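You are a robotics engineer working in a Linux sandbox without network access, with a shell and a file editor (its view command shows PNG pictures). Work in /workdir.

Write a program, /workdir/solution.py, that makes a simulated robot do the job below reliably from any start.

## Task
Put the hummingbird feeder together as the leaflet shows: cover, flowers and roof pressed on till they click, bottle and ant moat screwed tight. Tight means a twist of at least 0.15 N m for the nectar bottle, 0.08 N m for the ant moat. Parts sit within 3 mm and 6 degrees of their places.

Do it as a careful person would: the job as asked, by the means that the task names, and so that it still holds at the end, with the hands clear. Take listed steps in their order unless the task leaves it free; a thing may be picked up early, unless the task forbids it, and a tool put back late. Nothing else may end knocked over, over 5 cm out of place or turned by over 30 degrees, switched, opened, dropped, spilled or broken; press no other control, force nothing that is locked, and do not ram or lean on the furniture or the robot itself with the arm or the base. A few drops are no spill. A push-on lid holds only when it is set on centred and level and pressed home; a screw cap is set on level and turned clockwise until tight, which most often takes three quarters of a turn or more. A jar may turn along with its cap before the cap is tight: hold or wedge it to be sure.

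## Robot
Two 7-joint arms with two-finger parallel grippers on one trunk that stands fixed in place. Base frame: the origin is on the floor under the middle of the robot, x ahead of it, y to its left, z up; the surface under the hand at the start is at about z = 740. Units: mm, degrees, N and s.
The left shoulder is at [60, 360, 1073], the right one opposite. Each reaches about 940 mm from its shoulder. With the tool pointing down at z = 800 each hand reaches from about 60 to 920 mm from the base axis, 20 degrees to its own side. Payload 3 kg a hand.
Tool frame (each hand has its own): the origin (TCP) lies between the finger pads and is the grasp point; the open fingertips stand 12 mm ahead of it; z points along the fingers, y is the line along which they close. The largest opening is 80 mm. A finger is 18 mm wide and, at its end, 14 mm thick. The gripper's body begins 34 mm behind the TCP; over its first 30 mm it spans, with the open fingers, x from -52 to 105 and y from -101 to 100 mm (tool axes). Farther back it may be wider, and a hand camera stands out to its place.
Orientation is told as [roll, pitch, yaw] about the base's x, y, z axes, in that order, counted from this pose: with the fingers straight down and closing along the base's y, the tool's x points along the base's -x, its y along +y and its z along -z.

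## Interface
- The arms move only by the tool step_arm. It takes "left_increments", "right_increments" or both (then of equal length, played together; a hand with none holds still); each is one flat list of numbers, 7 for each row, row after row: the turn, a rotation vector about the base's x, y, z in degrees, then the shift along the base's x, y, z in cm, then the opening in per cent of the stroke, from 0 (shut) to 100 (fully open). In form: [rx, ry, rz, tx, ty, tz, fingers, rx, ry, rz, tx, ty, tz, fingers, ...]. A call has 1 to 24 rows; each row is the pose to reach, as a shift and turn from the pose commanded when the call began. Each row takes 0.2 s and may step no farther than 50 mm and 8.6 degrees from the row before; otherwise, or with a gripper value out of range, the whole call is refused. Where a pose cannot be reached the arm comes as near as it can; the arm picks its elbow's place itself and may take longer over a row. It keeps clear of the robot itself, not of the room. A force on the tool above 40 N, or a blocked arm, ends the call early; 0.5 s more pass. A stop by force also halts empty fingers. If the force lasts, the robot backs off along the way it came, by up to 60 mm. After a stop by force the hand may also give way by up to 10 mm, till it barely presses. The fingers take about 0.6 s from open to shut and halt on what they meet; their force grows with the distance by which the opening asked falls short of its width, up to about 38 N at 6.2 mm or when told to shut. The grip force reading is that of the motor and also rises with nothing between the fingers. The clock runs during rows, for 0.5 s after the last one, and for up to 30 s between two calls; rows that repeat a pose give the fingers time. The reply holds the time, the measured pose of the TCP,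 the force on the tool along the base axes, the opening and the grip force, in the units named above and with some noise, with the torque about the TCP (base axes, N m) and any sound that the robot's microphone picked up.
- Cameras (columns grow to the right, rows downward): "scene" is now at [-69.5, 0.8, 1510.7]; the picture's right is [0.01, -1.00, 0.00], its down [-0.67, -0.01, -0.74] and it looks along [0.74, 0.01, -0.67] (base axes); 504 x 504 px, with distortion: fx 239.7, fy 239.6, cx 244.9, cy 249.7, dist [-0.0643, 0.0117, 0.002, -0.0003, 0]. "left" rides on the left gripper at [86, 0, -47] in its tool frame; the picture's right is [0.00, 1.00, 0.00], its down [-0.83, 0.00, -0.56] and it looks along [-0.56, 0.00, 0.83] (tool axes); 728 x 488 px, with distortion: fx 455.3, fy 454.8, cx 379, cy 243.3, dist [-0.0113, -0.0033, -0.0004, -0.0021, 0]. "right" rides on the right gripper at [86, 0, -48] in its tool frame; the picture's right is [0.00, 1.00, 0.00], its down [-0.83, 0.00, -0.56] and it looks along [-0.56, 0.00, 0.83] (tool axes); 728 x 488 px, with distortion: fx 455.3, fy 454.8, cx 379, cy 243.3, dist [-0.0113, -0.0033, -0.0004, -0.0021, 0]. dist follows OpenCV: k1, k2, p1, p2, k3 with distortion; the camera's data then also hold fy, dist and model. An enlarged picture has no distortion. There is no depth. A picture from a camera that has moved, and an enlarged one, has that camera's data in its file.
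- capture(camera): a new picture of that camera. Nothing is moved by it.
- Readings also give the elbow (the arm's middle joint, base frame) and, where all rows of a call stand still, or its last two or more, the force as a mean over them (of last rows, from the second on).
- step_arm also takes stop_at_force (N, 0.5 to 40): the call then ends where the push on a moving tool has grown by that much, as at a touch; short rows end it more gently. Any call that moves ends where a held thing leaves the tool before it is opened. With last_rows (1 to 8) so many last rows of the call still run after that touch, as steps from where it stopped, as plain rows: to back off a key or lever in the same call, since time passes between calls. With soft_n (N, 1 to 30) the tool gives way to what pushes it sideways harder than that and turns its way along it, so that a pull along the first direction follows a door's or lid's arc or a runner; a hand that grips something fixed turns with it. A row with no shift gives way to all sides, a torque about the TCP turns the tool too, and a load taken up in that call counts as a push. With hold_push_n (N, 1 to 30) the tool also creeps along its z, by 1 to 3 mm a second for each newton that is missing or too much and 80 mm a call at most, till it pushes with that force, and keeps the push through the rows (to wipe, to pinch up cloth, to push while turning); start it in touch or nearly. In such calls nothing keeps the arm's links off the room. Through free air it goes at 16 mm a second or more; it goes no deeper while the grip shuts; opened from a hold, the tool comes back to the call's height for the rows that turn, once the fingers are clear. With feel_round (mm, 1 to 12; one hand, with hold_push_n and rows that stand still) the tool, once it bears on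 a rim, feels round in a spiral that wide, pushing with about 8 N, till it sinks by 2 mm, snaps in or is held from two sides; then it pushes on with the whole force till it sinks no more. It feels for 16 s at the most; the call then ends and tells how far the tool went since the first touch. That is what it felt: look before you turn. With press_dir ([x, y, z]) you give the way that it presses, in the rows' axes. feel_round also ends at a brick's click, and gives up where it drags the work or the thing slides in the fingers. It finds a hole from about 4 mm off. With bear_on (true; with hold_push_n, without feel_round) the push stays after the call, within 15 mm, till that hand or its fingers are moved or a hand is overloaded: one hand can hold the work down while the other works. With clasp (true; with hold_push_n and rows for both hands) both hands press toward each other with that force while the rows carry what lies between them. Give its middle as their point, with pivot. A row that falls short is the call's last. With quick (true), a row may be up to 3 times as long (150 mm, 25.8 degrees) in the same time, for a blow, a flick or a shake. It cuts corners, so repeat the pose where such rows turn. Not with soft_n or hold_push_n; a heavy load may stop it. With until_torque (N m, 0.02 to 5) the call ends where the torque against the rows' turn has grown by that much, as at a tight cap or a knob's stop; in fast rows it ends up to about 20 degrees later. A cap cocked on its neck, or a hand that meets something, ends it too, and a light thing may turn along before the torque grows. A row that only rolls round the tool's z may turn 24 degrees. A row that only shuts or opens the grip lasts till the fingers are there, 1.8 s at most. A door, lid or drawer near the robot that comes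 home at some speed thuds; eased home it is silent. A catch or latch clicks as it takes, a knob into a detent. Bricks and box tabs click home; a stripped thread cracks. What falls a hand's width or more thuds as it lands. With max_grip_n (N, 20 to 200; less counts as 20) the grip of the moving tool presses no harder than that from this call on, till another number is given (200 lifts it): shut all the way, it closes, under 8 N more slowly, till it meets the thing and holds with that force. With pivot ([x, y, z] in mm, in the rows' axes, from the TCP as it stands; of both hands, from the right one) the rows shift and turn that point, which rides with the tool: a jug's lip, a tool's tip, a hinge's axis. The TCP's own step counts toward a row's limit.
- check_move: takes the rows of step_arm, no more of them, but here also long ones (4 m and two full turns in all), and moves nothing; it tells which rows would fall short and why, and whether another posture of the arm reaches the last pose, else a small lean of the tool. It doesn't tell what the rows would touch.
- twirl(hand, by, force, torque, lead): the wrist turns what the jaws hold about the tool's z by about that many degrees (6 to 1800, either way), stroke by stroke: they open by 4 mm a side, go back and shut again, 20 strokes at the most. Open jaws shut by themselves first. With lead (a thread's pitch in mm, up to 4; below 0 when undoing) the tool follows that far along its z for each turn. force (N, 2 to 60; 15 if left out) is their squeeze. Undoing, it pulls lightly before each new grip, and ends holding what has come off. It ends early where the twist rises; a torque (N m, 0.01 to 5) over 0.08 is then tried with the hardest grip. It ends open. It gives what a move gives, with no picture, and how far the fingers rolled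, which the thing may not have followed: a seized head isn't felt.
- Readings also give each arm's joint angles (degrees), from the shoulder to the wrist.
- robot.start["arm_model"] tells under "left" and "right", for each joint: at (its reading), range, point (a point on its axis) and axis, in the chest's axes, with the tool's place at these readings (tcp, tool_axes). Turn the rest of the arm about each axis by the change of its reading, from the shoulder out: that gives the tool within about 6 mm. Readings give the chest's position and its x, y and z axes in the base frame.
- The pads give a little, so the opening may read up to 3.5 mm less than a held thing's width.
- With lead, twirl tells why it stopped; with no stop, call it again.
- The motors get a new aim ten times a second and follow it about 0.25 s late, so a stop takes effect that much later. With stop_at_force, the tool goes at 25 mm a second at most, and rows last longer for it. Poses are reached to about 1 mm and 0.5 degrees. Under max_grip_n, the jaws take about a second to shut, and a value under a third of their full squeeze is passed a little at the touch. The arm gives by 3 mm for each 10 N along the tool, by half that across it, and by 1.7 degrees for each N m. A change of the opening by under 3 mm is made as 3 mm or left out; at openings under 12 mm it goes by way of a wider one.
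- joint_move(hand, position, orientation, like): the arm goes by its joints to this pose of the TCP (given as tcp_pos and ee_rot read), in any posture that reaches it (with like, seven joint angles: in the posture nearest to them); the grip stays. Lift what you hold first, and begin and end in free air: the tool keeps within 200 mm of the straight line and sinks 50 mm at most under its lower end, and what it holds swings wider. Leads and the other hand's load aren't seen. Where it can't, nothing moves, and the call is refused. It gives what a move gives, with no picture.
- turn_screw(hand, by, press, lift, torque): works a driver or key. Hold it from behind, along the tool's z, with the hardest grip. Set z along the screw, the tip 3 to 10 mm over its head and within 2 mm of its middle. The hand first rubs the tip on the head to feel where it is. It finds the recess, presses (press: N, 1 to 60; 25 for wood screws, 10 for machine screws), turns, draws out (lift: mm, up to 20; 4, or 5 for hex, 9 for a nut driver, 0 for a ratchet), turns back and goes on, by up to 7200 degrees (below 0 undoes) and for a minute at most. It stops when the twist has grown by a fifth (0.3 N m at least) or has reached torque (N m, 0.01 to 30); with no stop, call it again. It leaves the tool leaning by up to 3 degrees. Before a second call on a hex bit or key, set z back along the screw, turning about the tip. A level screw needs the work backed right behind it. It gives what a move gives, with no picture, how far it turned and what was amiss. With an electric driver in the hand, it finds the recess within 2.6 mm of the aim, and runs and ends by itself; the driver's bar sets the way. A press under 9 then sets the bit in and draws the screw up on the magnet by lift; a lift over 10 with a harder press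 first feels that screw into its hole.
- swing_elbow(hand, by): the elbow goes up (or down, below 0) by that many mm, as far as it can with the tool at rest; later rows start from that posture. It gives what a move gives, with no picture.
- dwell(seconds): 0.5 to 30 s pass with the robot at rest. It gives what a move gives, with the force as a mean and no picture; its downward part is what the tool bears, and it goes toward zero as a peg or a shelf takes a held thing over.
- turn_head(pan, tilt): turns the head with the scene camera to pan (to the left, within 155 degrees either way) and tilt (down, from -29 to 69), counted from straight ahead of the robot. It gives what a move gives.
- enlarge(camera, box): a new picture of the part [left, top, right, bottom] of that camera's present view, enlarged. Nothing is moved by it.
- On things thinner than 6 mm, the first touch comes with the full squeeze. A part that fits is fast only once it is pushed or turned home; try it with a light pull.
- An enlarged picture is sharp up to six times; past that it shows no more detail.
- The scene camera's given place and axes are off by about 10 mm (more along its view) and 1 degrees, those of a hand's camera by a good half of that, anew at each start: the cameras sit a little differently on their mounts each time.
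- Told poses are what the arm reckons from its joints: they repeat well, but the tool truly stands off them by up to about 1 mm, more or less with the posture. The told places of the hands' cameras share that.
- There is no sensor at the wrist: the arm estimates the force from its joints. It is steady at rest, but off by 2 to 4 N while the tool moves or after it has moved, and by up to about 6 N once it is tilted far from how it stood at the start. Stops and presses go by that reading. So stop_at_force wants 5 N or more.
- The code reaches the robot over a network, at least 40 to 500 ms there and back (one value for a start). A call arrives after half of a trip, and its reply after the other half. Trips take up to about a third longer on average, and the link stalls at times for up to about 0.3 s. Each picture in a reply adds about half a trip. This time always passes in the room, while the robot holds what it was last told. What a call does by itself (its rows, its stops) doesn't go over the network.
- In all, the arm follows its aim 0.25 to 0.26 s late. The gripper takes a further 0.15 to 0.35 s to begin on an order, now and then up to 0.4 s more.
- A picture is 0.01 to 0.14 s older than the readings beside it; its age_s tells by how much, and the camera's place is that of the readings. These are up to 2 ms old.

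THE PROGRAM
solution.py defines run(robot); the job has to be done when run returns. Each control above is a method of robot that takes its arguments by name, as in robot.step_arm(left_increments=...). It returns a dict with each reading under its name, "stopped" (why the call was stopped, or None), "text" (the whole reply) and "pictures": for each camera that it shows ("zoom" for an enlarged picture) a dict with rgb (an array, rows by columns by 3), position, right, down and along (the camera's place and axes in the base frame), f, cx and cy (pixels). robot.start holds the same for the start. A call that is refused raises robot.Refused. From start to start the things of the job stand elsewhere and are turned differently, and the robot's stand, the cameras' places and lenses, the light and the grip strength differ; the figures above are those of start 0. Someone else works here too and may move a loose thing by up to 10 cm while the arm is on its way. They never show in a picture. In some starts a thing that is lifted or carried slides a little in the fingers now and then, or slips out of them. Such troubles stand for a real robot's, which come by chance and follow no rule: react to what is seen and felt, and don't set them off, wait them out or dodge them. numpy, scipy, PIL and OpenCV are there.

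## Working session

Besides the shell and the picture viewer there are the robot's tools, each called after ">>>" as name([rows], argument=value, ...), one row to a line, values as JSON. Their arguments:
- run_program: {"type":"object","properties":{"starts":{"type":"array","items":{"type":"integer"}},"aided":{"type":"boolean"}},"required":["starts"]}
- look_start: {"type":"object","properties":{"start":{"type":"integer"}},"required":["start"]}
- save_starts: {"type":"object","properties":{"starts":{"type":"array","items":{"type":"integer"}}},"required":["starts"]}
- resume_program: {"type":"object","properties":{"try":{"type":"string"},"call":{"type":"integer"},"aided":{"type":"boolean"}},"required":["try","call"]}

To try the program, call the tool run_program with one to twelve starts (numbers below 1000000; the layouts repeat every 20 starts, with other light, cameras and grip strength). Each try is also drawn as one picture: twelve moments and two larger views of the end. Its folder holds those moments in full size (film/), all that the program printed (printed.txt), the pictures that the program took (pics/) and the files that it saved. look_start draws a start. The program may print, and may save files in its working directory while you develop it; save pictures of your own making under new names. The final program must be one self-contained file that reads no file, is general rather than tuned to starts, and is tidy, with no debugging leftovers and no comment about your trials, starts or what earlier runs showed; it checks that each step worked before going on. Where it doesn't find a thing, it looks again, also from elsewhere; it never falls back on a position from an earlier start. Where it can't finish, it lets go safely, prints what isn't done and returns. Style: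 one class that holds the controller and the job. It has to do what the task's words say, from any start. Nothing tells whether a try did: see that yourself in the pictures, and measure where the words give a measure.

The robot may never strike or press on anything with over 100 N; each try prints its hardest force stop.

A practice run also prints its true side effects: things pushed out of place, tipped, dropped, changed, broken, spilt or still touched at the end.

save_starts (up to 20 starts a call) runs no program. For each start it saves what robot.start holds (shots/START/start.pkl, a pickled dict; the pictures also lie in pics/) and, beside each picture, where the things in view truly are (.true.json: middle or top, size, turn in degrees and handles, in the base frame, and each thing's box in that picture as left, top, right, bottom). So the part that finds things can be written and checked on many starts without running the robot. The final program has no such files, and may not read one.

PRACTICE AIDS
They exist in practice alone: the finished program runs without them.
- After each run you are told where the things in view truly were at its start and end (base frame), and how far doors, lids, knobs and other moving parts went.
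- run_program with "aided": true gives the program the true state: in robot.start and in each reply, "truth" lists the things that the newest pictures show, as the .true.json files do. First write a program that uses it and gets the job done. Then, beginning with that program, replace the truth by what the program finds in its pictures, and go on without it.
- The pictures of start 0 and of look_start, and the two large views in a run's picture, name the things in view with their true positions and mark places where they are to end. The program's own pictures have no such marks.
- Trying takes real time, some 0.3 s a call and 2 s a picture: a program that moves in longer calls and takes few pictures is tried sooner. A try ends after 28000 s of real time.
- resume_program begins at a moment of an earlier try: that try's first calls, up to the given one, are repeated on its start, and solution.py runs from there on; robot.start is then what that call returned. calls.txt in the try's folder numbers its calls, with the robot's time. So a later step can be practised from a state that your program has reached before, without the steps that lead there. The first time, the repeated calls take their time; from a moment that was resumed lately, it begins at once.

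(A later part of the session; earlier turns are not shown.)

View /workdir/pics/m1.png

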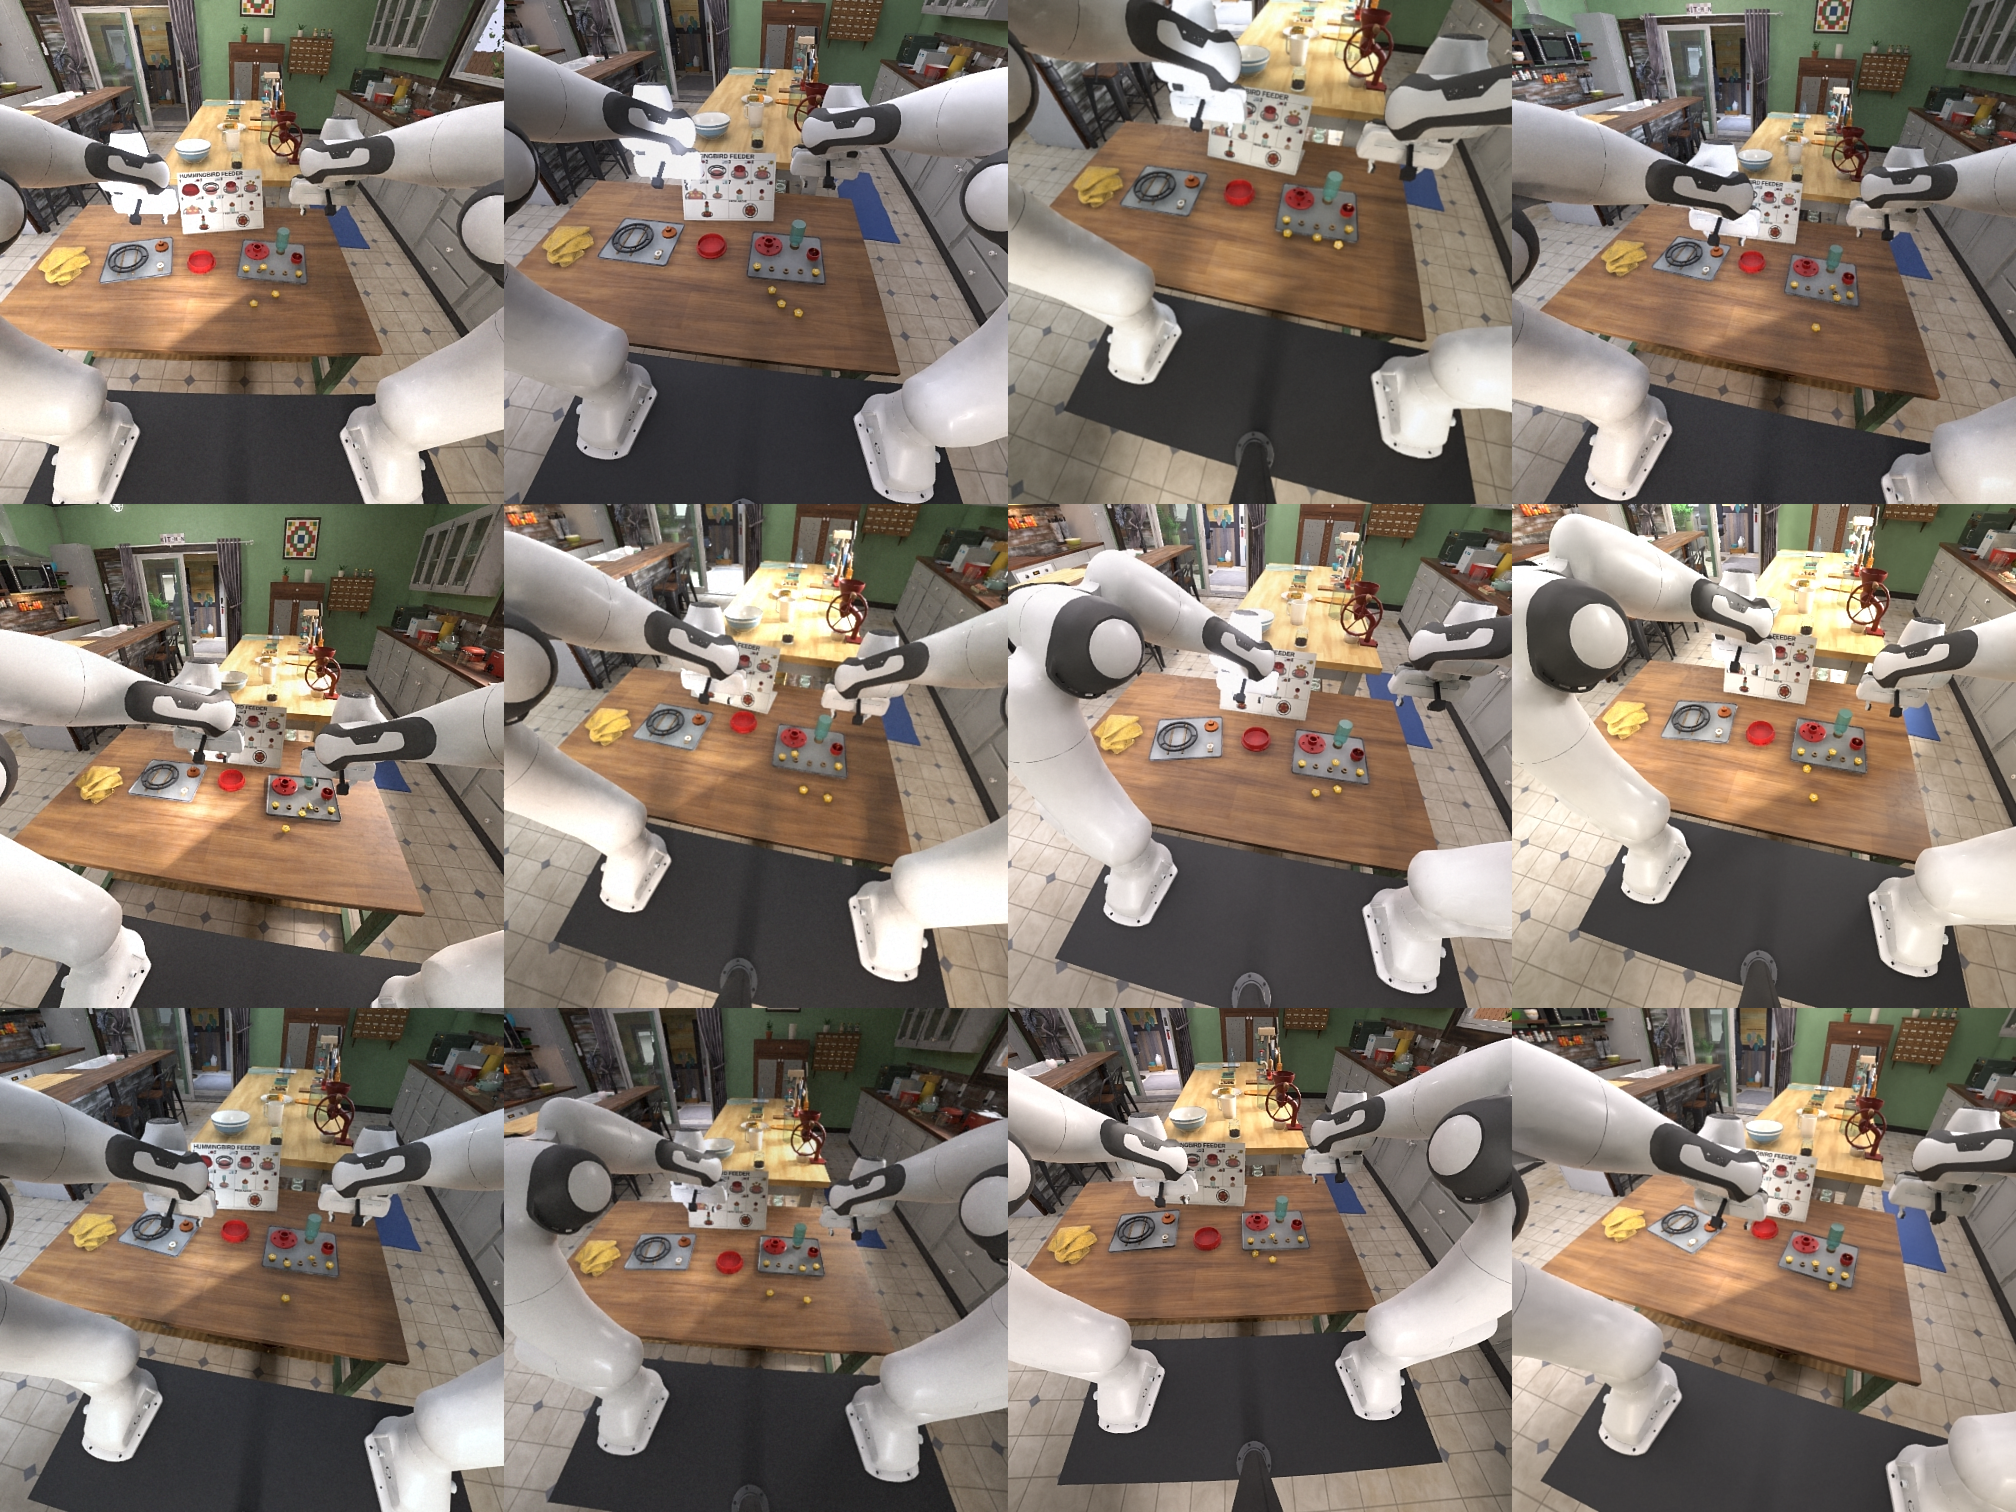

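View /workdir/pics/m2.png

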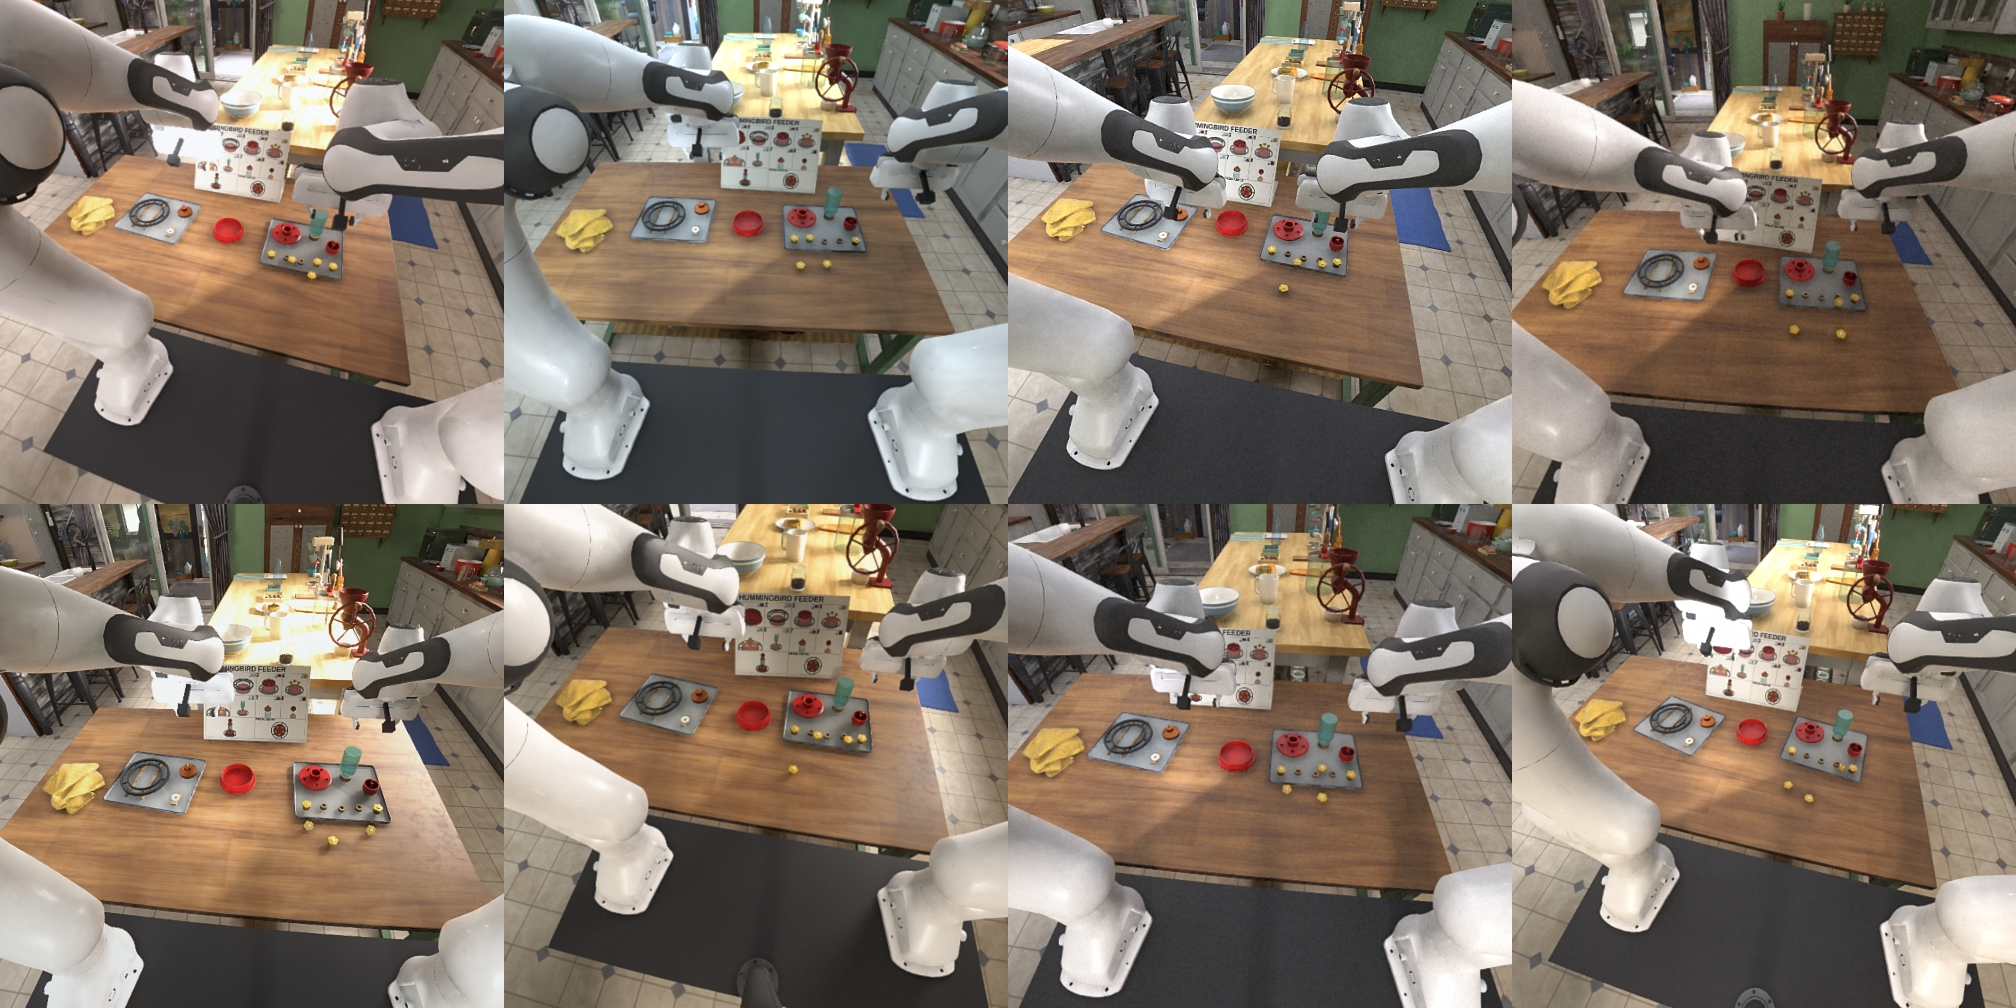

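```bash
cd /workdir; cat > tab.py <<'E'
import json,pickle
for i in range(20):
    s=pickle.load(open(f'shots/{i}/start.pkl','rb'))
    t=json.load(open(f'shots/{i}/pics/000_scene.true.json'))['things']
    print(i,'L',s['left_tcp_pos'],s['left_ee_rot'],'R',s['right_tcp_pos'],s['right_ee_rot'],s['head pan, tilt'], 'f',s['pictures']['scene']['f'],s['pictures']['left']['f'],s['pictures']['right']['f'], s['pictures']['left']['rgb'].shape)
    print('   ',' '.join(f"{o['name'].split()[-1][:6]}({o['centre'][0]:.0f},{o['centre'][1]:.0f},{o['centre'][2]:.0f};{o['yaw']:.0f}{';T%d'%o['tilt'] if o['tilt'] else ''})" for o in t))
E
python3 tab.py
cat > solution.py <<'E'
import numpy as np
def run(robot):
    r = robot.enlarge(camera="scene", box=[175,162,270,240])
    print(r['text'])
    r = robot.enlarge(camera="scene", box=[180,172,222,214])
    r = robot.enlarge(camera="scene", box=[220,168,262,210])
    r = robot.enlarge(camera="scene", box=[180,196,222,238])
    r = robot.enlarge(camera="scene", box=[220,196,262,238])
    for k,v in r['pictures'].items():
        print(k, {kk:(vv if kk!='rgb' else vv.shape) for kk,vv in v.items()})
    print([x for x in dir(robot) if not x.startswith('_')])
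E
```

```text
0 L [595.7, 315.8, 1046.9] [0.0, -0.1, 0.0] R [599.2, -238.6, 1089.6] [0.0, 0.0, 0.0] [0.5, 42.3] f 239.7 455.3 455.3 (488, 728, 3)
    basin(689,187,757;-169) ring(701,520,757;-78) washer(662,364,754;-78) cover(769,-64,762;-96) flower(647,-13,759;-96) flower(659,-88,756;50) flower(518,-128,752;-80) flower(471,-43,752;-101) flower(623,-236,759;-4) bottle(772,-175,808;-96) roof(784,389,769;-78) moat(705,-238,775;-96) tray(710,476,748;-78) tray(716,-133,751;-96)
1 L [580.0, 315.3, 1066.9] [0.0, 0.0, 0.0] R [637.1, -146.9, 1072.7] [0.0, 0.0, 0.0] [6.2, 46.6] f 244.2 455.3 455.3 (488, 728, 3)
    basin(621,231,757;-5) ring(627,580,757;-92) washer(553,437,754;-92) cover(655,-5,762;-90) flower(528,32,759;-90) flower(379,-65,752;-34) flower(351,-123,752;99) flower(431,-30,752;178) flower(528,-192,759;2) bottle(670,-115,808;-90) roof(678,434,769;-92) moat(610,-185,775;-90) tray(610,-80,751;-90) tray(626,535,748;-92) leafle(898,200,873;-84)
2 L [547.2, 280.1, 1071.5] [0.0, 0.0, 0.0] R [497.3, -208.8, 1053.1] [0.0, 0.0, 0.0] [13.2, 57.7] f 248.5 455.3 455.3 (488, 728, 3)
    basin(631,241,757;157) ring(596,596,757;-89) washer(527,451,754;-89) cover(652,1,762;-88) flower(524,34,759;-88) flower(469,22,752;-111) flower(463,-157,751;23;T49) flower(473,-82,752;126) flower(530,-190,759;4) bottle(670,-109,808;-88) roof(652,452,769;-89) moat(612,-180,775;-88) tray(609,-75,751;-88) tray(596,551,748;-89) leafle(917,231,873;-97)
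3 L [488.8, 219.4, 1069.7] [0.1, 0.0, 0.0] R [628.2, -236.5, 1057.6] [0.0, 0.0, 0.0] [11.2, 38.9] f 245.8 455.3 455.3 (488, 728, 3)
    basin(746,196,757;-112) ring(734,524,757;-94) washer(654,384,754;-94) cover(763,-51,762;-93) flower(638,-7,759;-93) flower(454,-99,752;138) flower(659,-166,755;-16;T49) flower(603,-179,756;-129) flower(627,-231,759;-1) bottle(772,-161,808;-93) roof(779,375,769;-94) moat(709,-228,775;-93) tray(714,-123,751;-93)
4 L [505.5, 195.4, 1079.9] [0.0, 0.1, 0.0] R [502.6, -170.2, 1023.8] [0.0, 0.0, 0.0] [7.8, 36.5] f 246.3 455.3 455.3 (488, 728, 3)
    basin(765,192,757;100) ring(740,530,757;-91) washer(668,386,754;-91) cover(764,-51,762;-89) flower(636,-16,759;-89) flower(528,-60,752;-70) flower(606,-123,756;-156) flower(652,-155,755;5;T49) flower(641,-240,759;3) bottle(781,-161,808;-89) roof(793,384,769;-91) moat(722,-232,775;-89) tray(720,-127,751;-89)
5 L [512.1, 229.2, 1024.8] [0.0, 0.0, 0.0] R [569.3, -212.7, 979.9] [0.0, 0.1, 0.0] [11.7, 50.6] f 236.1 455.3 455.3 (488, 728, 3)
    basin(703,182,757;5) ring(629,538,757;-93) washer(551,397,754;-93) cover(655,-55,762;-90) flower(528,-18,759;-90) flower(394,-113,752;-41) flower(557,-67,756;165) flower(377,-201,752;-33) flower(528,-242,759;2) bottle(670,-165,808;-90) roof(676,390,769;-93) moat(610,-235,775;-90) tray(610,-130,751;-90) tray(627,493,748;-93)
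6 L [597.7, 164.2, 987.5] [0.0, 0.1, 0.1] R [572.8, -362.3, 1066.7] [0.0, 0.1, 0.1] [11.6, 50.2] f 240.8 455.3 455.3 (488, 728, 3)
    basin(631,134,757;-166) ring(581,474,757;-75) washer(551,315,754;-75) cover(655,-105,762;-90) flower(528,-68,759;-90) flower(406,-125,752;-14) flower(436,-203,752;42) flower(560,-200,756;107) flower(528,-292,759;2) bottle(670,-215,808;-90) roof(672,348,769;-75) moat(610,-285,775;-90) leafle(904,138,873;-91) tray(593,430,748;-75) tray(610,-180,751;-90)
7 L [591.2, 219.8, 1057.5] [0.0, 0.0, 0.1] R [575.1, -252.2, 992.9] [0.0, 0.0, 0.0] [12.6, 51.8] f 238.3 455.3 455.3 (488, 728, 3)
    basin(598,163,757;-19) ring(620,493,757;-83) washer(567,341,754;-83) cover(655,-55,762;-90) flower(528,-18,759;-90) flower(457,-52,751;-123;T49) flower(554,-142,756;33) flower(335,-84,752;143) flower(528,-242,759;2) bottle(670,-165,808;-90) roof(691,355,769;-83) moat(610,-235,775;-90) tray(610,-130,751;-90) tray(625,448,748;-83) leafle(943,201,873;-92)
8 L [478.4, 299.1, 1028.1] [0.0, 0.0, 0.0] R [604.7, -189.5, 1004.2] [0.1, 0.0, 0.0] [9.6, 47.3] f 259.8 455.3 455.3 (488, 728, 3)
    basin(763,211,757;38) ring(724,586,757;-99) washer(633,453,754;-99) cover(755,-5,762;-90) flower(628,32,759;-90) flower(447,-35,752;142) flower(607,-29,756;7) flower(657,-123,755;-10;T49) flower(628,-192,759;2) bottle(770,-115,808;-90) roof(756,434,769;-99) moat(710,-185,775;-90) tray(710,-80,751;-90) tray(717,541,748;-99)
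9 L [637.6, 244.8, 1026.7] [0.0, 0.0, 0.0] R [582.1, -295.8, 982.1] [0.0, 0.0, 0.0] [4.7, 46.6] f 226.3 455.3 455.3 (488, 728, 3)
    basin(614,151,757;37) ring(672,540,757;-87) washer(611,391,754;-87) cover(739,-57,762;-91) flower(613,-18,759;-91) flower(432,-184,752;15) flower(594,-179,756;177) flower(455,-36,752;-58) flower(610,-242,759;1) bottle(753,-167,808;-91) roof(735,398,769;-87) moat(692,-236,775;-91) tray(693,-131,751;-91) tray(675,495,748;-87) leafle(967,201,873;-89)
10 L [563.1, 259.9, 999.4] [0.0, 0.0, 0.0] R [625.7, -304.7, 1031.5] [0.0, 0.1, -0.1] [-1.9, 53.8] f 224.5 455.3 455.3 (488, 728, 3)
    basin(605,176,757;-7) ring(681,519,757;-86) washer(622,370,754;-86) cover(705,-55,762;-90) flower(578,-18,759;-90) flower(474,-106,752;-36) flower(511,-37,751;-37;T49) flower(605,-116,755;-43;T49) flower(578,-242,759;2) bottle(720,-165,808;-90) roof(747,379,769;-86) moat(660,-235,775;-90) tray(660,-130,751;-90) tray(684,475,748;-86) leafle(955,206,873;-96)
11 L [465.9, 254.9, 1042.8] [0.0, 0.0, 0.0] R [610.0, -260.0, 1081.0] [0.0, 0.0, 0.0] [16.0, 45.7] f 248.5 455.3 455.3 (488, 728, 3)
    basin(816,240,757;95) ring(742,639,757;-106) washer(634,519,754;-106) cover(770,42,762;-96) flower(648,91,759;-96) flower(658,-15,756;-19) flower(571,-95,751;45;T49) flower(637,-77,759;-27) flower(626,-132,759;-4) bottle(775,-69,808;-96) roof(754,484,769;-106) moat(708,-133,775;-96) tray(718,-29,751;-96)
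12 L [553.1, 357.2, 1075.6] [0.0, -0.1, 0.0] R [405.8, -62.2, 1090.2] [0.0, 0.0, 0.0] [15.7, 49.4] f 253.5 455.3 455.3 (488, 728, 3)
    basin(611,276,757;-59) ring(628,642,757;-95) washer(546,503,754;-95) cover(655,45,762;-90) flower(528,82,759;-90) flower(474,-73,752;142) flower(522,4,756;-129) flower(534,-86,759;-21) flower(528,-142,759;2) bottle(670,-65,808;-90) roof(671,493,769;-95) moat(610,-135,775;-90) tray(610,-30,751;-90) tray(624,597,748;-95)
13 L [667.3, 176.7, 1068.0] [0.0, 0.0, 0.0] R [530.6, -371.3, 1042.5] [-0.1, -0.1, 0.2] [3.2, 48.1] f 277.6 455.3 455.3 (488, 728, 3)
    basin(708,57,757;123) ring(740,399,757;-92) washer(666,256,754;-92) cover(755,-155,762;-90) flower(628,-118,759;-90) flower(634,-174,759;-67) flower(518,-222,752;-72) flower(508,-131,752;-118) flower(628,-342,759;2) bottle(770,-265,808;-90) roof(791,252,769;-92) moat(710,-335,775;-90) tray(739,354,748;-92) tray(710,-230,751;-90)
14 L [462.4, 292.9, 1012.3] [0.0, 0.0, 0.0] R [479.1, -77.7, 1037.5] [0.0, 0.0, 0.0] [12.5, 47.5] f 291.9 455.3 455.3 (488, 728, 3)
    basin(716,257,757;-72) ring(683,622,757;-97) washer(596,486,754;-97) cover(732,40,762;-92) flower(606,82,759;-92) flower(570,-10,756;43) flower(456,19,752;-75) flower(580,-93,756;99) flower(598,-142,759;0) bottle(743,-71,808;-92) roof(720,471,769;-97) moat(680,-138,775;-92) tray(684,-33,751;-92) tray(677,577,748;-97)
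15 L [525.5, 148.3, 1027.5] [0.0, -0.1, 0.0] R [557.7, -271.3, 1054.6] [0.0, 0.0, 0.0] [4.8, 41.2] f 275.8 455.3 455.3 (488, 728, 3)
    basin(649,86,757;18) ring(638,425,757;-92) washer(564,282,754;-92) cover(678,-106,762;-92) flower(552,-65,759;-92) flower(404,-221,752;-47) flower(529,-231,755;101;T49) flower(411,-77,752;-53) flower(545,-289,759;0) bottle(690,-217,808;-92) roof(689,278,769;-92) moat(628,-285,775;-92) tray(631,-180,751;-92) tray(637,380,748;-92) leafle(915,31,873;-99)
16 L [563.9, 203.6, 1081.1] [0.0, 0.0, 0.0] R [636.5, -285.6, 1003.6] [0.0, 0.0, 0.0] [4.8, 43.1] f 289.4 455.3 455.3 (488, 728, 3)
    basin(631,116,757;-124) ring(616,450,757;-96) washer(530,314,754;-96) cover(655,-155,762;-90) flower(528,-118,759;-90) flower(454,-305,751;-93;T49) flower(458,-120,751;-87;T49) flower(406,-186,752;-48) flower(528,-342,759;2) bottle(670,-265,808;-90) roof(655,300,769;-96) moat(610,-335,775;-90) tray(610,-230,751;-90) tray(611,405,748;-96)
17 L [547.6, 255.4, 1056.8] [0.0, 0.0, 0.0] R [564.1, -251.5, 992.5] [0.0, -0.1, 0.0] [10.4, 56.1] f 283.7 455.3 455.3 (488, 728, 3)
    basin(581,138,757;-156) ring(611,507,757;-98) washer(521,373,754;-98) cover(663,-51,762;-90) flower(536,-14,759;-90) flower(524,-92,756;-13) flower(379,-22,752;154) flower(523,-193,756;13) flower(535,-238,759;2) bottle(677,-161,808;-90) roof(645,356,769;-98) moat(617,-231,775;-90) tray(617,-126,751;-90) tray(604,462,748;-98)
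18 L [508.6, 210.7, 1041.4] [-0.1, 0.0, 0.1] R [500.0, -261.4, 1022.1] [0.0, 0.0, 0.0] [4.6, 47.5] f 293.8 455.3 455.3 (488, 728, 3)
    basin(582,135,757;-144) ring(644,545,757;-99) washer(552,413,754;-99) cover(655,-55,762;-90) flower(528,-18,759;-90) flower(464,-39,751;-77;T49) flower(437,-145,752;137) flower(550,-151,756;85) flower(528,-242,759;2) bottle(670,-165,808;-90) roof(676,394,769;-99) moat(610,-235,775;-90) tray(610,-130,751;-90) tray(637,501,748;-99)
19 L [614.3, 302.5, 1083.6] [0.0, -0.1, 0.0] R [503.1, -200.5, 1086.3] [0.0, 0.0, 0.0] [13.8, 50.3] f 263.8 455.3 455.3 (488, 728, 3)
    basin(629,205,757;-76) ring(625,551,757;-104) washer(523,427,754;-104) cover(686,-17,762;-98) flower(565,36,759;-98) flower(380,-47,752;7) flower(534,-147,755;156;T49) flower(415,26,752;95) flower(535,-185,759;-6) bottle(686,-128,808;-98) roof(644,397,769;-104) moat(617,-190,775;-98) tray(631,-86,751;-98) leafle(908,260,873;-92) tray(615,508,748;-104)
```

>>> run_program(starts=[0], aided=true)

```text
start 0: the program ran to its end; ended at 1 s after 5 calls; force stops 0; side effects: none; picture: runs/002_start0/film.png
truly, at the start (base frame, mm): feeder basin middle [689.0, 187.0, 757.0], turned -169.0 degrees; perch ring middle [701.0, 520.0, 757.0], turned -78.0 degrees; neck washer middle [662.0, 364.0, 754.0], turned -78.0 degrees; feeder cover middle [769.0, -64.0, 762.0], turned -96.0 degrees; feeder flower middle [647.0, -13.0, 759.0], turned -96.0 degrees; feeder flower middle [659.0, -88.0, 756.0], turned 50.0 degrees; feeder flower middle [518.0, -128.0, 752.0], turned -80.0 degrees; feeder flower middle [471.0, -43.0, 752.0], turned -101.0 degrees; feeder flower middle [623.0, -236.0, 759.0], turned -4.0 degrees; nectar bottle middle [772.0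, -175.0, 808.0], turned -96.0 degrees; copper roof middle [784.0, 389.0, 769.0], turned -78.0 degrees; ant moat middle [705.0, -238.0, 775.0], turned -96.0 degrees; perch tray middle [710.0, 476.0, 748.0], turned -78.0 degrees; flower tray middle [716.0, -133.0, 751.0], turned -96.0 degrees
truly, at the end (base frame, mm): feeder basin middle [689.0, 187.0, 757.0], turned -169.0 degrees; perch ring middle [701.0, 520.0, 757.0], turned -78.0 degrees; neck washer middle [662.0, 364.0, 754.0], turned -78.0 degrees; feeder cover middle [769.0, -64.0, 762.0], turned -96.0 degrees; feeder flower middle [647.0, -13.0, 759.0], turned -96.0 degrees; feeder flower middle [659.0, -88.0, 756.0], turned 50.0 degrees; feeder flower middle [518.0, -128.0, 752.0], turned -80.0 degrees; feeder flower middle [471.0, -43.0, 752.0], turned -101.0 degrees; feeder flower middle [623.0, -236.0, 759.0], turned -4.0 degrees; nectar bottle middle [772.0, -175.0, 808.0], turned -96.0 degrees; copper roof middle [784.0, 389.0, 769.0], turned -78.0 degrees; ant moat middle [705.0, -238.0, 775.0], turned -96.0 degrees; perch tray middle [710.0, 476.0, 748.0], turned -78.0 degrees; flower tray middle [716.0, -133.0, 751.0], turned -96.0 degrees
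5.23 times; it has an f, cx and cy of its own
zoom {'position': array([-6.9500e+01,  8.0000e-01,  1.5107e+03]), 'right': array([ 0.0086, -1.    ,  0.    ]), 'down': array([-0.6731, -0.0058, -0.7395]), 'along': array([ 0.7395,  0.0063, -0.6731]), 'f': 2858.5, 'cx': 298.5, 'cy': 643.7, 'age_s': 0.022, 'rgb': (504, 504, 3)}
['Refused', 'start']
```

```bash
cd /workdir; ls -R runs/002_start0; cat runs/002_start0/printed.txt | head -50; cat runs/002_start0/calls.txt
```

```text
runs/002_start0:
calls.txt
film
film.png
pics
printed.txt
solution.py

runs/002_start0/film:
00_0s.png
01_0s.png
02_0s.png
03_0s.png
04_0s.png
05_0s.png
06_1s.png
07_1s.png
08_1s.png
09_1s.png
10_1s.png
11_1s.png

runs/002_start0/pics:
000_left.json
000_left.png
000_right.json
000_right.png
000_scene.json
000_scene.png
001_zoom.json
001_zoom.png
002_zoom.json
002_zoom.png
003_zoom.json
003_zoom.png
004_zoom.json
004_zoom.png
005_zoom.json
005_zoom.png
5.23 times; it has an f, cx and cy of its own
zoom {'position': array([-6.9500e+01,  8.0000e-01,  1.5107e+03]), 'right': array([ 0.0086, -1.    ,  0.    ]), 'down': array([-0.6731, -0.0058, -0.7395]), 'along': array([ 0.7395,  0.0063, -0.6731]), 'f': 2858.5, 'cx': 298.5, 'cy': 643.7, 'age_s': 0.022, 'rgb': (504, 504, 3)}
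['Refused', 'start']
1 0.1 s enlarge
2 0.2 s enlarge
3 0.4 s enlarge
4 0.6 s enlarge
5 0.7 s enlarge
```

>>> look_start(start=0)

```text
time: 0.0
left_tcp_pos: [595.7, 315.8, 1046.9]
left_ee_rot: [0.0, -0.1, 0.0]
left_wrist_force: [0.0, 0.0, 0.0]
left_moment: [0.0, 0.0, 0.0]
left_grip_width: 79.9
left_grasp_force: 0.1
left_joint angles: [4.3, -0.3, 0.4, 122.7, 0.0, 57.6, 4.6]
left_elbow: [141.1, 353.3, 1389.1]
right_tcp_pos: [599.2, -238.6, 1089.6]
right_ee_rot: [0.0, 0.0, 0.0]
right_wrist_force: [0.0, 0.0, 0.0]
right_moment: [0.0, 0.0, 0.0]
right_grip_width: 79.9
right_grasp_force: 0.1
right_joint angles: [7.9, 0.1, 4.8, 115.6, 0.0, 64.3, 12.7]
right_elbow: [141.1, -341.9, 1388.9]
chest position: [0.1, 0.2, 1073.1]
chest axes: [[1.0, 0.0, 0.0], [0.0, 1.0, 0.0], [0.0, 0.0, 1.0]]
head pan, tilt: [0.5, 42.3]
pictures: runs/003_start0/pics/000_scene.png, runs/003_start0/pics/000_right.png, runs/003_start0/pics/000_left.png
```

View /workdir/runs/002_start0/pics/001_zoom.png

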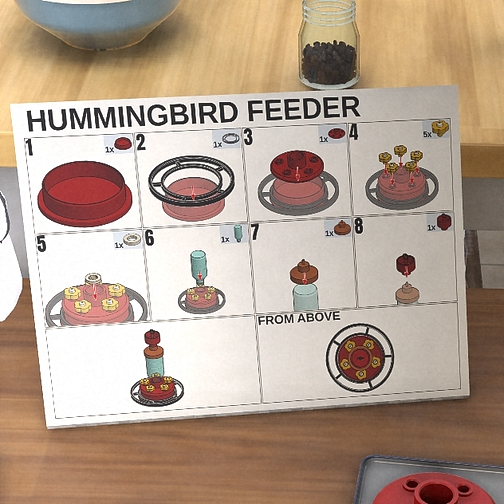

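View /workdir/runs/002_start0/film.png

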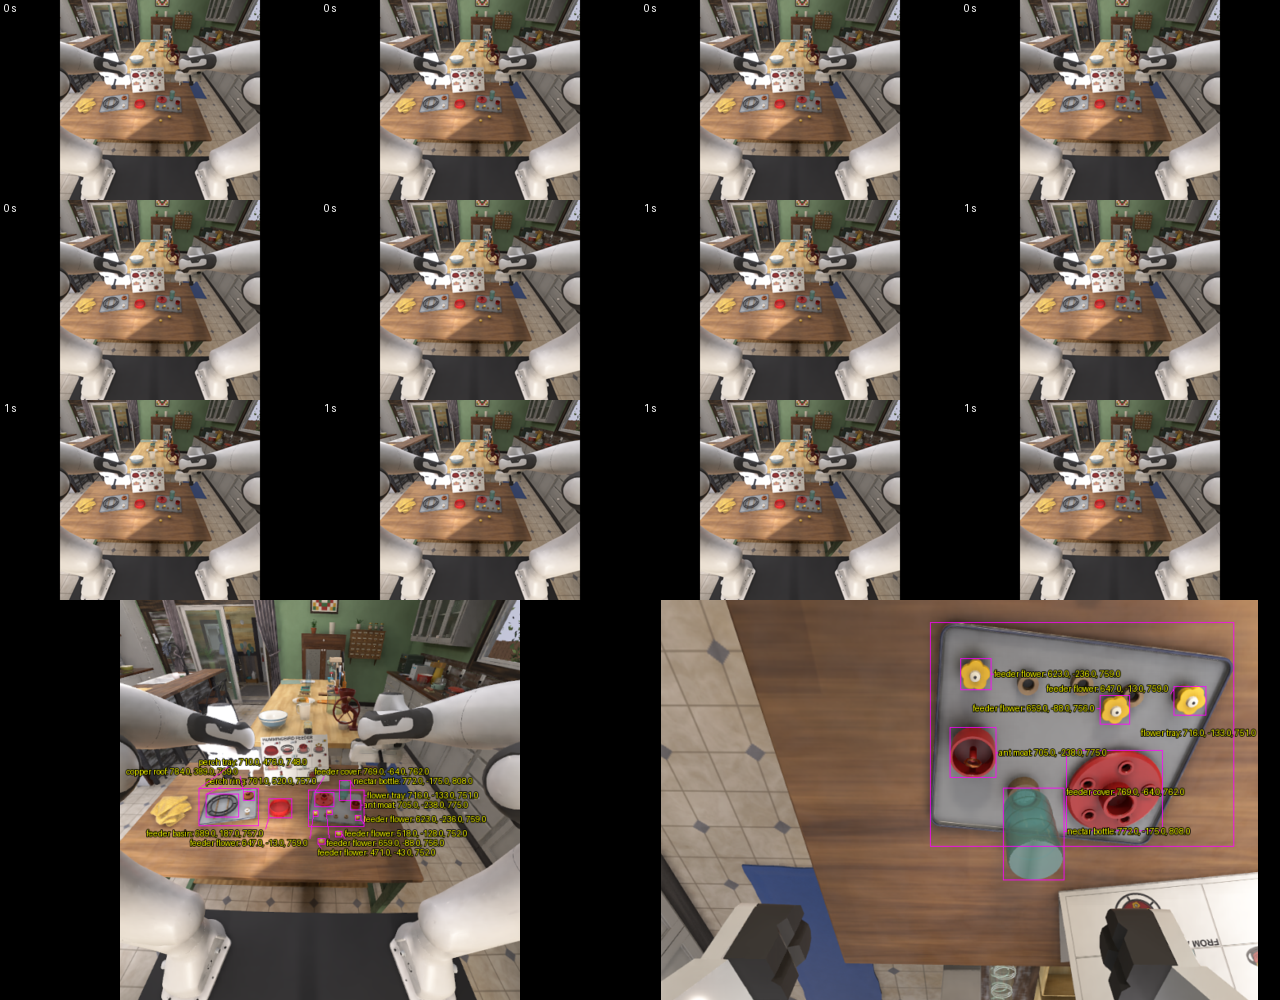

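```bash
mkdir -p /workdir/dev && cd /workdir && cat > dev/base.py <<'E'
import numpy as np, cv2, pickle, os
from scipy.spatial.transform import Rotation as Rot
R0 = np.diag([-1.0, 1.0, -1.0])
def rpy(r, p, y):
    return Rot.from_euler('xyz', [r, p, y], degrees=True).as_matrix() @ R0
def to_rpy(R):
    return Rot.from_matrix(R @ R0).as_euler('xyz', degrees=True)
class Dev:
    def __init__(s, robot):
        s.robot = robot
        s.last = robot.start
        s.cmd = {}
        s.grip = {}
        s.n = 0
        s.truth = {}
        for h in ('left', 'right'):
            s.sync(h)
            s.grip[h] = 100.0 if s.last[h + '_grip_width'] > 79 else (0.0 if s.last[h+'_grasp_force']>5 else s.last[h + '_grip_width']/0.8)
        s.note(robot.start)
    def note(s, r):
        if 'left_tcp_pos' in r: s.last = r
        if r.get('truth'):
            t = r['truth']
            s.tr = t['things'] if isinstance(t, dict) else t
        return r
    def T(s, name):
        return [o for o in s.tr if name in o['name']]
    def pos(s, h): return np.array(s.last[h + '_tcp_pos'], float)
    def rot(s, h): return rpy(*s.last[h + '_ee_rot'])
    def sync(s, h): s.cmd[h] = (s.pos(h), s.rot(h))
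    def show(s, h, tag=''):
        r = s.last
        extra = [l for l in r['text'].split('\n') if not l.startswith(('left_', 'right_', 'time', 'chest', 'head'))]
        print(f"[{tag}] t={r['time']} {h} p={r[h+'_tcp_pos']} r={r[h+'_ee_rot']} F={r[h+'_wrist_force']} M={r[h+'_moment']} w={r[h+'_grip_width']} g={r[h+'_grasp_force']} stop={r['stopped']} {extra}")
    def move(s, h, p=None, R=None, grip=None, step=40.0, astep=8.0, hold=0, **kw):
        p0, Ra = s.cmd[h]
        p = p0 if p is None else np.array(p, float)
        R = Ra if R is None else R
        if grip is not None: s.grip[h] = grip
        rv = Rot.from_matrix(R @ Ra.T).as_rotvec(degrees=True)
        n = int(max(1, np.ceil(np.linalg.norm(p - p0) / step), np.ceil(np.linalg.norm(rv) / astep)))
        fr = [min(1, (i + 1) / n) for i in range(n + hold)]
        done = 0.0
        while fr:
            part, fr = fr[:24], fr[24:]
            rows = []
            for f in part:
                rows += list(rv * (f - done)) + list((p - p0) * (f - done) / 10) + [s.grip[h]]
            r = s.note(s.robot.step_arm(**{h + '_increments': [float(x) for x in rows]}, **kw))
            done = part[-1]
            if r['stopped']:
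                s.sync(h)
                return r
        s.cmd[h] = (p, R)
        if kw.get('hold_push_n') or kw.get('soft_n'): s.sync(h)
        return r
    def shot(s, cam, name=None):
        r = s.note(s.robot.capture(camera=cam))
        pic = r['pictures'][cam]
        return pic
    def zoom(s, cam, box):
        r = s.note(s.robot.enlarge(camera=cam, box=[int(b) for b in box]))
        return r['pictures']['zoom']
    def view(s, h, target, dist, az, el, **kw):
        """camera at dist from target, seen from azimuth az (0 = from the robot), elevation el"""
        pitch = 56.0 - el
        R = Rot.from_euler('z', az, degrees=True).as_matrix() @ rpy(0, -pitch, 0)
        along = R @ np.array([-0.56, 0, 0.83]); along /= np.linalg.norm(along)
        cam = np.array(target, float) - along * dist
        return s.move(h, cam - R @ np.array([86, 0, -47.0]), R, **kw)
def project(pic, P):
    d = np.atleast_2d(np.array(P, float)) - pic['position']
    x = d @ pic['right'] / (d @ pic['along']); y = d @ pic['down'] / (d @ pic['along'])
    if 'dist' in pic:
        k1, k2, p1, p2, k3 = pic['dist']; r2 = x * x + y * y; g = 1 + k1 * r2 + k2 * r2**2 + k3 * r2**3
        x, y = x * g + 2 * p1 * x * y + p2 * (r2 + 2 * x * x), y * g + p1 * (r2 + 2 * y * y) + 2 * p2 * x * y
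    return np.stack([pic['f'] * x + pic['cx'], pic.get('fy', pic['f']) * y + pic['cy']], -1)
E
cat > dev/e1.py <<'E'
def run(robot):
    d = Dev(robot)
    print(robot.start['truth'] if isinstance(robot.start['truth'], dict) else robot.start['truth'][:2])
    r = d.view('left', [990, 150, 873], 400, 0, 20)
    d.show('left'); print(r['text']); print(r.keys()); print(r['pictures'].keys())
    pic = d.shot('left')
    for cx in (190, 310, 430, 550):
        for cy in (130, 240, 350):
            z = d.zoom('left', [cx-75, cy-55, cx+75, cy+55])
    print(z['rgb'].shape, z['f'])
E
cat dev/base.py dev/e1.py > solution.py
```

```text
(no output)
```

>>> run_program(starts=[0], aided=true)

```text
start 0: the program ran to its end; ended at 5 s after 14 calls; force stops 0; side effects: none; picture: runs/004_start0/film.png
truly, at the start (base frame, mm): feeder basin middle [689.0, 187.0, 757.0], turned -169.0 degrees; perch ring middle [701.0, 520.0, 757.0], turned -78.0 degrees; neck washer middle [662.0, 364.0, 754.0], turned -78.0 degrees; feeder cover middle [769.0, -64.0, 762.0], turned -96.0 degrees; feeder flower middle [647.0, -13.0, 759.0], turned -96.0 degrees; feeder flower middle [659.0, -88.0, 756.0], turned 50.0 degrees; feeder flower middle [518.0, -128.0, 752.0], turned -80.0 degrees; feeder flower middle [471.0, -43.0, 752.0], turned -101.0 degrees; feeder flower middle [623.0, -236.0, 759.0], turned -4.0 degrees; nectar bottle middle [772.0, -175.0, 808.0], turned -96.0 degrees; copper roof middle [784.0, 389.0, 769.0], turned -78.0 degrees; ant moat middle [705.0, -238.0, 775.0], turned -96.0 degrees; perch tray middle [710.0, 476.0, 748.0], turned -78.0 degrees; flower tray middle [716.0, -133.0, 751.0], turned -96.0 degrees
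truly, at the end (base frame, mm): feeder basin middle [689.0, 187.0, 757.0], turned -169.0 degrees; perch ring middle [701.0, 520.0, 757.0], turned -78.0 degrees; feeder cover middle [769.0, -64.0, 762.0], turned -96.0 degrees; feeder flower middle [647.0, -13.0, 759.0], turned -96.0 degrees; feeder flower middle [659.0, -88.0, 756.0], turned 50.0 degrees; feeder flower middle [518.0, -128.0, 752.0], turned -80.0 degrees; feeder flower middle [471.0, -43.0, 752.0], turned -101.0 degrees; feeder flower middle [623.0, -236.0, 759.0], turned -4.0 degrees; nectar bottle middle [772.0, -175.0, 808.0], turned -96.0 degrees; copper roof middle [784.0, 389.0, 769.0], turned -78.0 degrees; ant moat middle [705.0, -238.0, 775.0], turned -96.0 degrees; feeder leaflet middle [1022.0, 117.0, 873.0], turned -81.0 degrees; flower tray middle [716.0, -133.0, 751.0], turned -96.0 degrees; perch tray middle [710.0, 476.0, 748.0], turned -78.0 degrees
[{'name': 'feeder basin', 'centre': [689.0, 187.0, 757.0], 'size': [128.0, 128.0, 34.0], 'yaw': -169.0, 'tilt': 0, 'foot_top_z': [740.0, 774.0]}, {'name': 'perch ring', 'centre': [701.0, 520.0, 757.0], 'size': [176.0, 176.0, 11.0], 'yaw': -78.0, 'tilt': 0, 'foot_top_z': [752.0, 763.0]}]
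[] t=2.6 left p=[711.4, 150.0, 1021.7] r=[-0.2, -36.0, 0.1] F=[-2.4, 1.4, -1.4] M=[-0.23, -0.2, -0.12] w=79.9 g=0.1 stop=None ["left joints allow a turn about the tool's z of: [270.0, -140.0]"]
time: 2.6
left_tcp_pos: [711.4, 150.0, 1021.7]
left_ee_rot: [-0.2, -36.0, 0.1]
left_wrist_force: [-2.4, 1.4, -1.4]
left_moment: [-0.23, -0.2, -0.12]
left_grip_width: 79.9
left_grasp_force: 0.1
left_joint angles: [19.3, 15.8, -2.9, 116.9, -35.4, 15.2, 48.4]
left_elbow: [216.9, 308.8, 1354.9]
right_tcp_pos: [599.2, -239.0, 1089.6]
right_ee_rot: [0.0, 0.0, -0.1]
right_wrist_force: [-2.1, 0.1, -0.3]
right_moment: [0.06, -0.28, -0.01]
right_grip_width: 79.9
right_grasp_force: 0.1
right_joint angles: [7.9, 0.1, 4.7, 115.6, 0.0, 64.3, 12.7]
right_elbow: [141.1, -341.9, 1388.9]
left joints allow a turn about the tool's z of: [270.0, -140.0]
chest position: [0.1, 0.2, 1073.1]
chest axes: [[1.0, 0.0, 0.0], [0.0, 1.0, 0.0], [0.0, 0.0, 1.0]]
head pan, tilt: [0.5, 42.3]
dict_keys(['stopped', 'text', 'time', 'left_tcp_pos', 'left_ee_rot', 'left_wrist_force', 'left_moment', 'left_grip_width', 'left_grasp_force', 'left_joint angles', 'left_elbow', 'right_tcp_pos', 'right_ee_rot', 'right_wrist_force', 'right_moment', 'right_grip_width', 'right_grasp_force', 'right_joint angles', 'right_elbow', "left joints allow a turn about the tool's z of", 'chest position', 'chest axes', 'head pan, tilt', 'truth', 'pictures'])
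dict_keys([])
(485, 728, 3) 1983.4
```

```bash
cd /workdir; ls runs/004_start0/pics | grep png; cat > dev/mont.py <<'E'
import sys
from PIL import Image, ImageDraw
out=sys.argv[1]; cols=int(sys.argv[2]); sc=float(sys.argv[3]); fs=sys.argv[4:]
ims=[Image.open(f).convert('RGB') for f in fs]
ims=[i.resize((int(i.width*sc),int(i.height*sc)),Image.LANCZOS) for i in ims]
w=max(i.width for i in ims); h=max(i.height for i in ims)
W=Image.new('RGB',(w*cols,h*((len(ims)+cols-1)//cols)))
for k,i in enumerate(ims):
    ImageDraw.Draw(i).text((3,3),'/'.join(fs[k].split('/')[-3::2]),fill=(255,255,0))
    W.paste(i,((k%cols)*w,(k//cols)*h))
W.save(out)
E
python3 - <<'E'
from PIL import Image
import glob
fs=sorted(glob.glob('/workdir/runs/004_start0/pics/*zoom.png'))
W=Image.new('RGB',(728*4,485*3))
for k,f in enumerate(fs):
    W.paste(Image.open(f),((k//3)*728,(k%3)*485))
W=W.rotate(180).resize((728*4*2//3,485*2),Image.LANCZOS); W.save('/workdir/pics/leaf.png')
E
```

```text
000_left.png
000_right.png
000_scene.png
002_left.png
003_zoom.png
004_zoom.png
005_zoom.png
006_zoom.png
007_zoom.png
008_zoom.png
009_zoom.png
010_zoom.png
011_zoom.png
012_zoom.png
013_zoom.png
014_zoom.png
```

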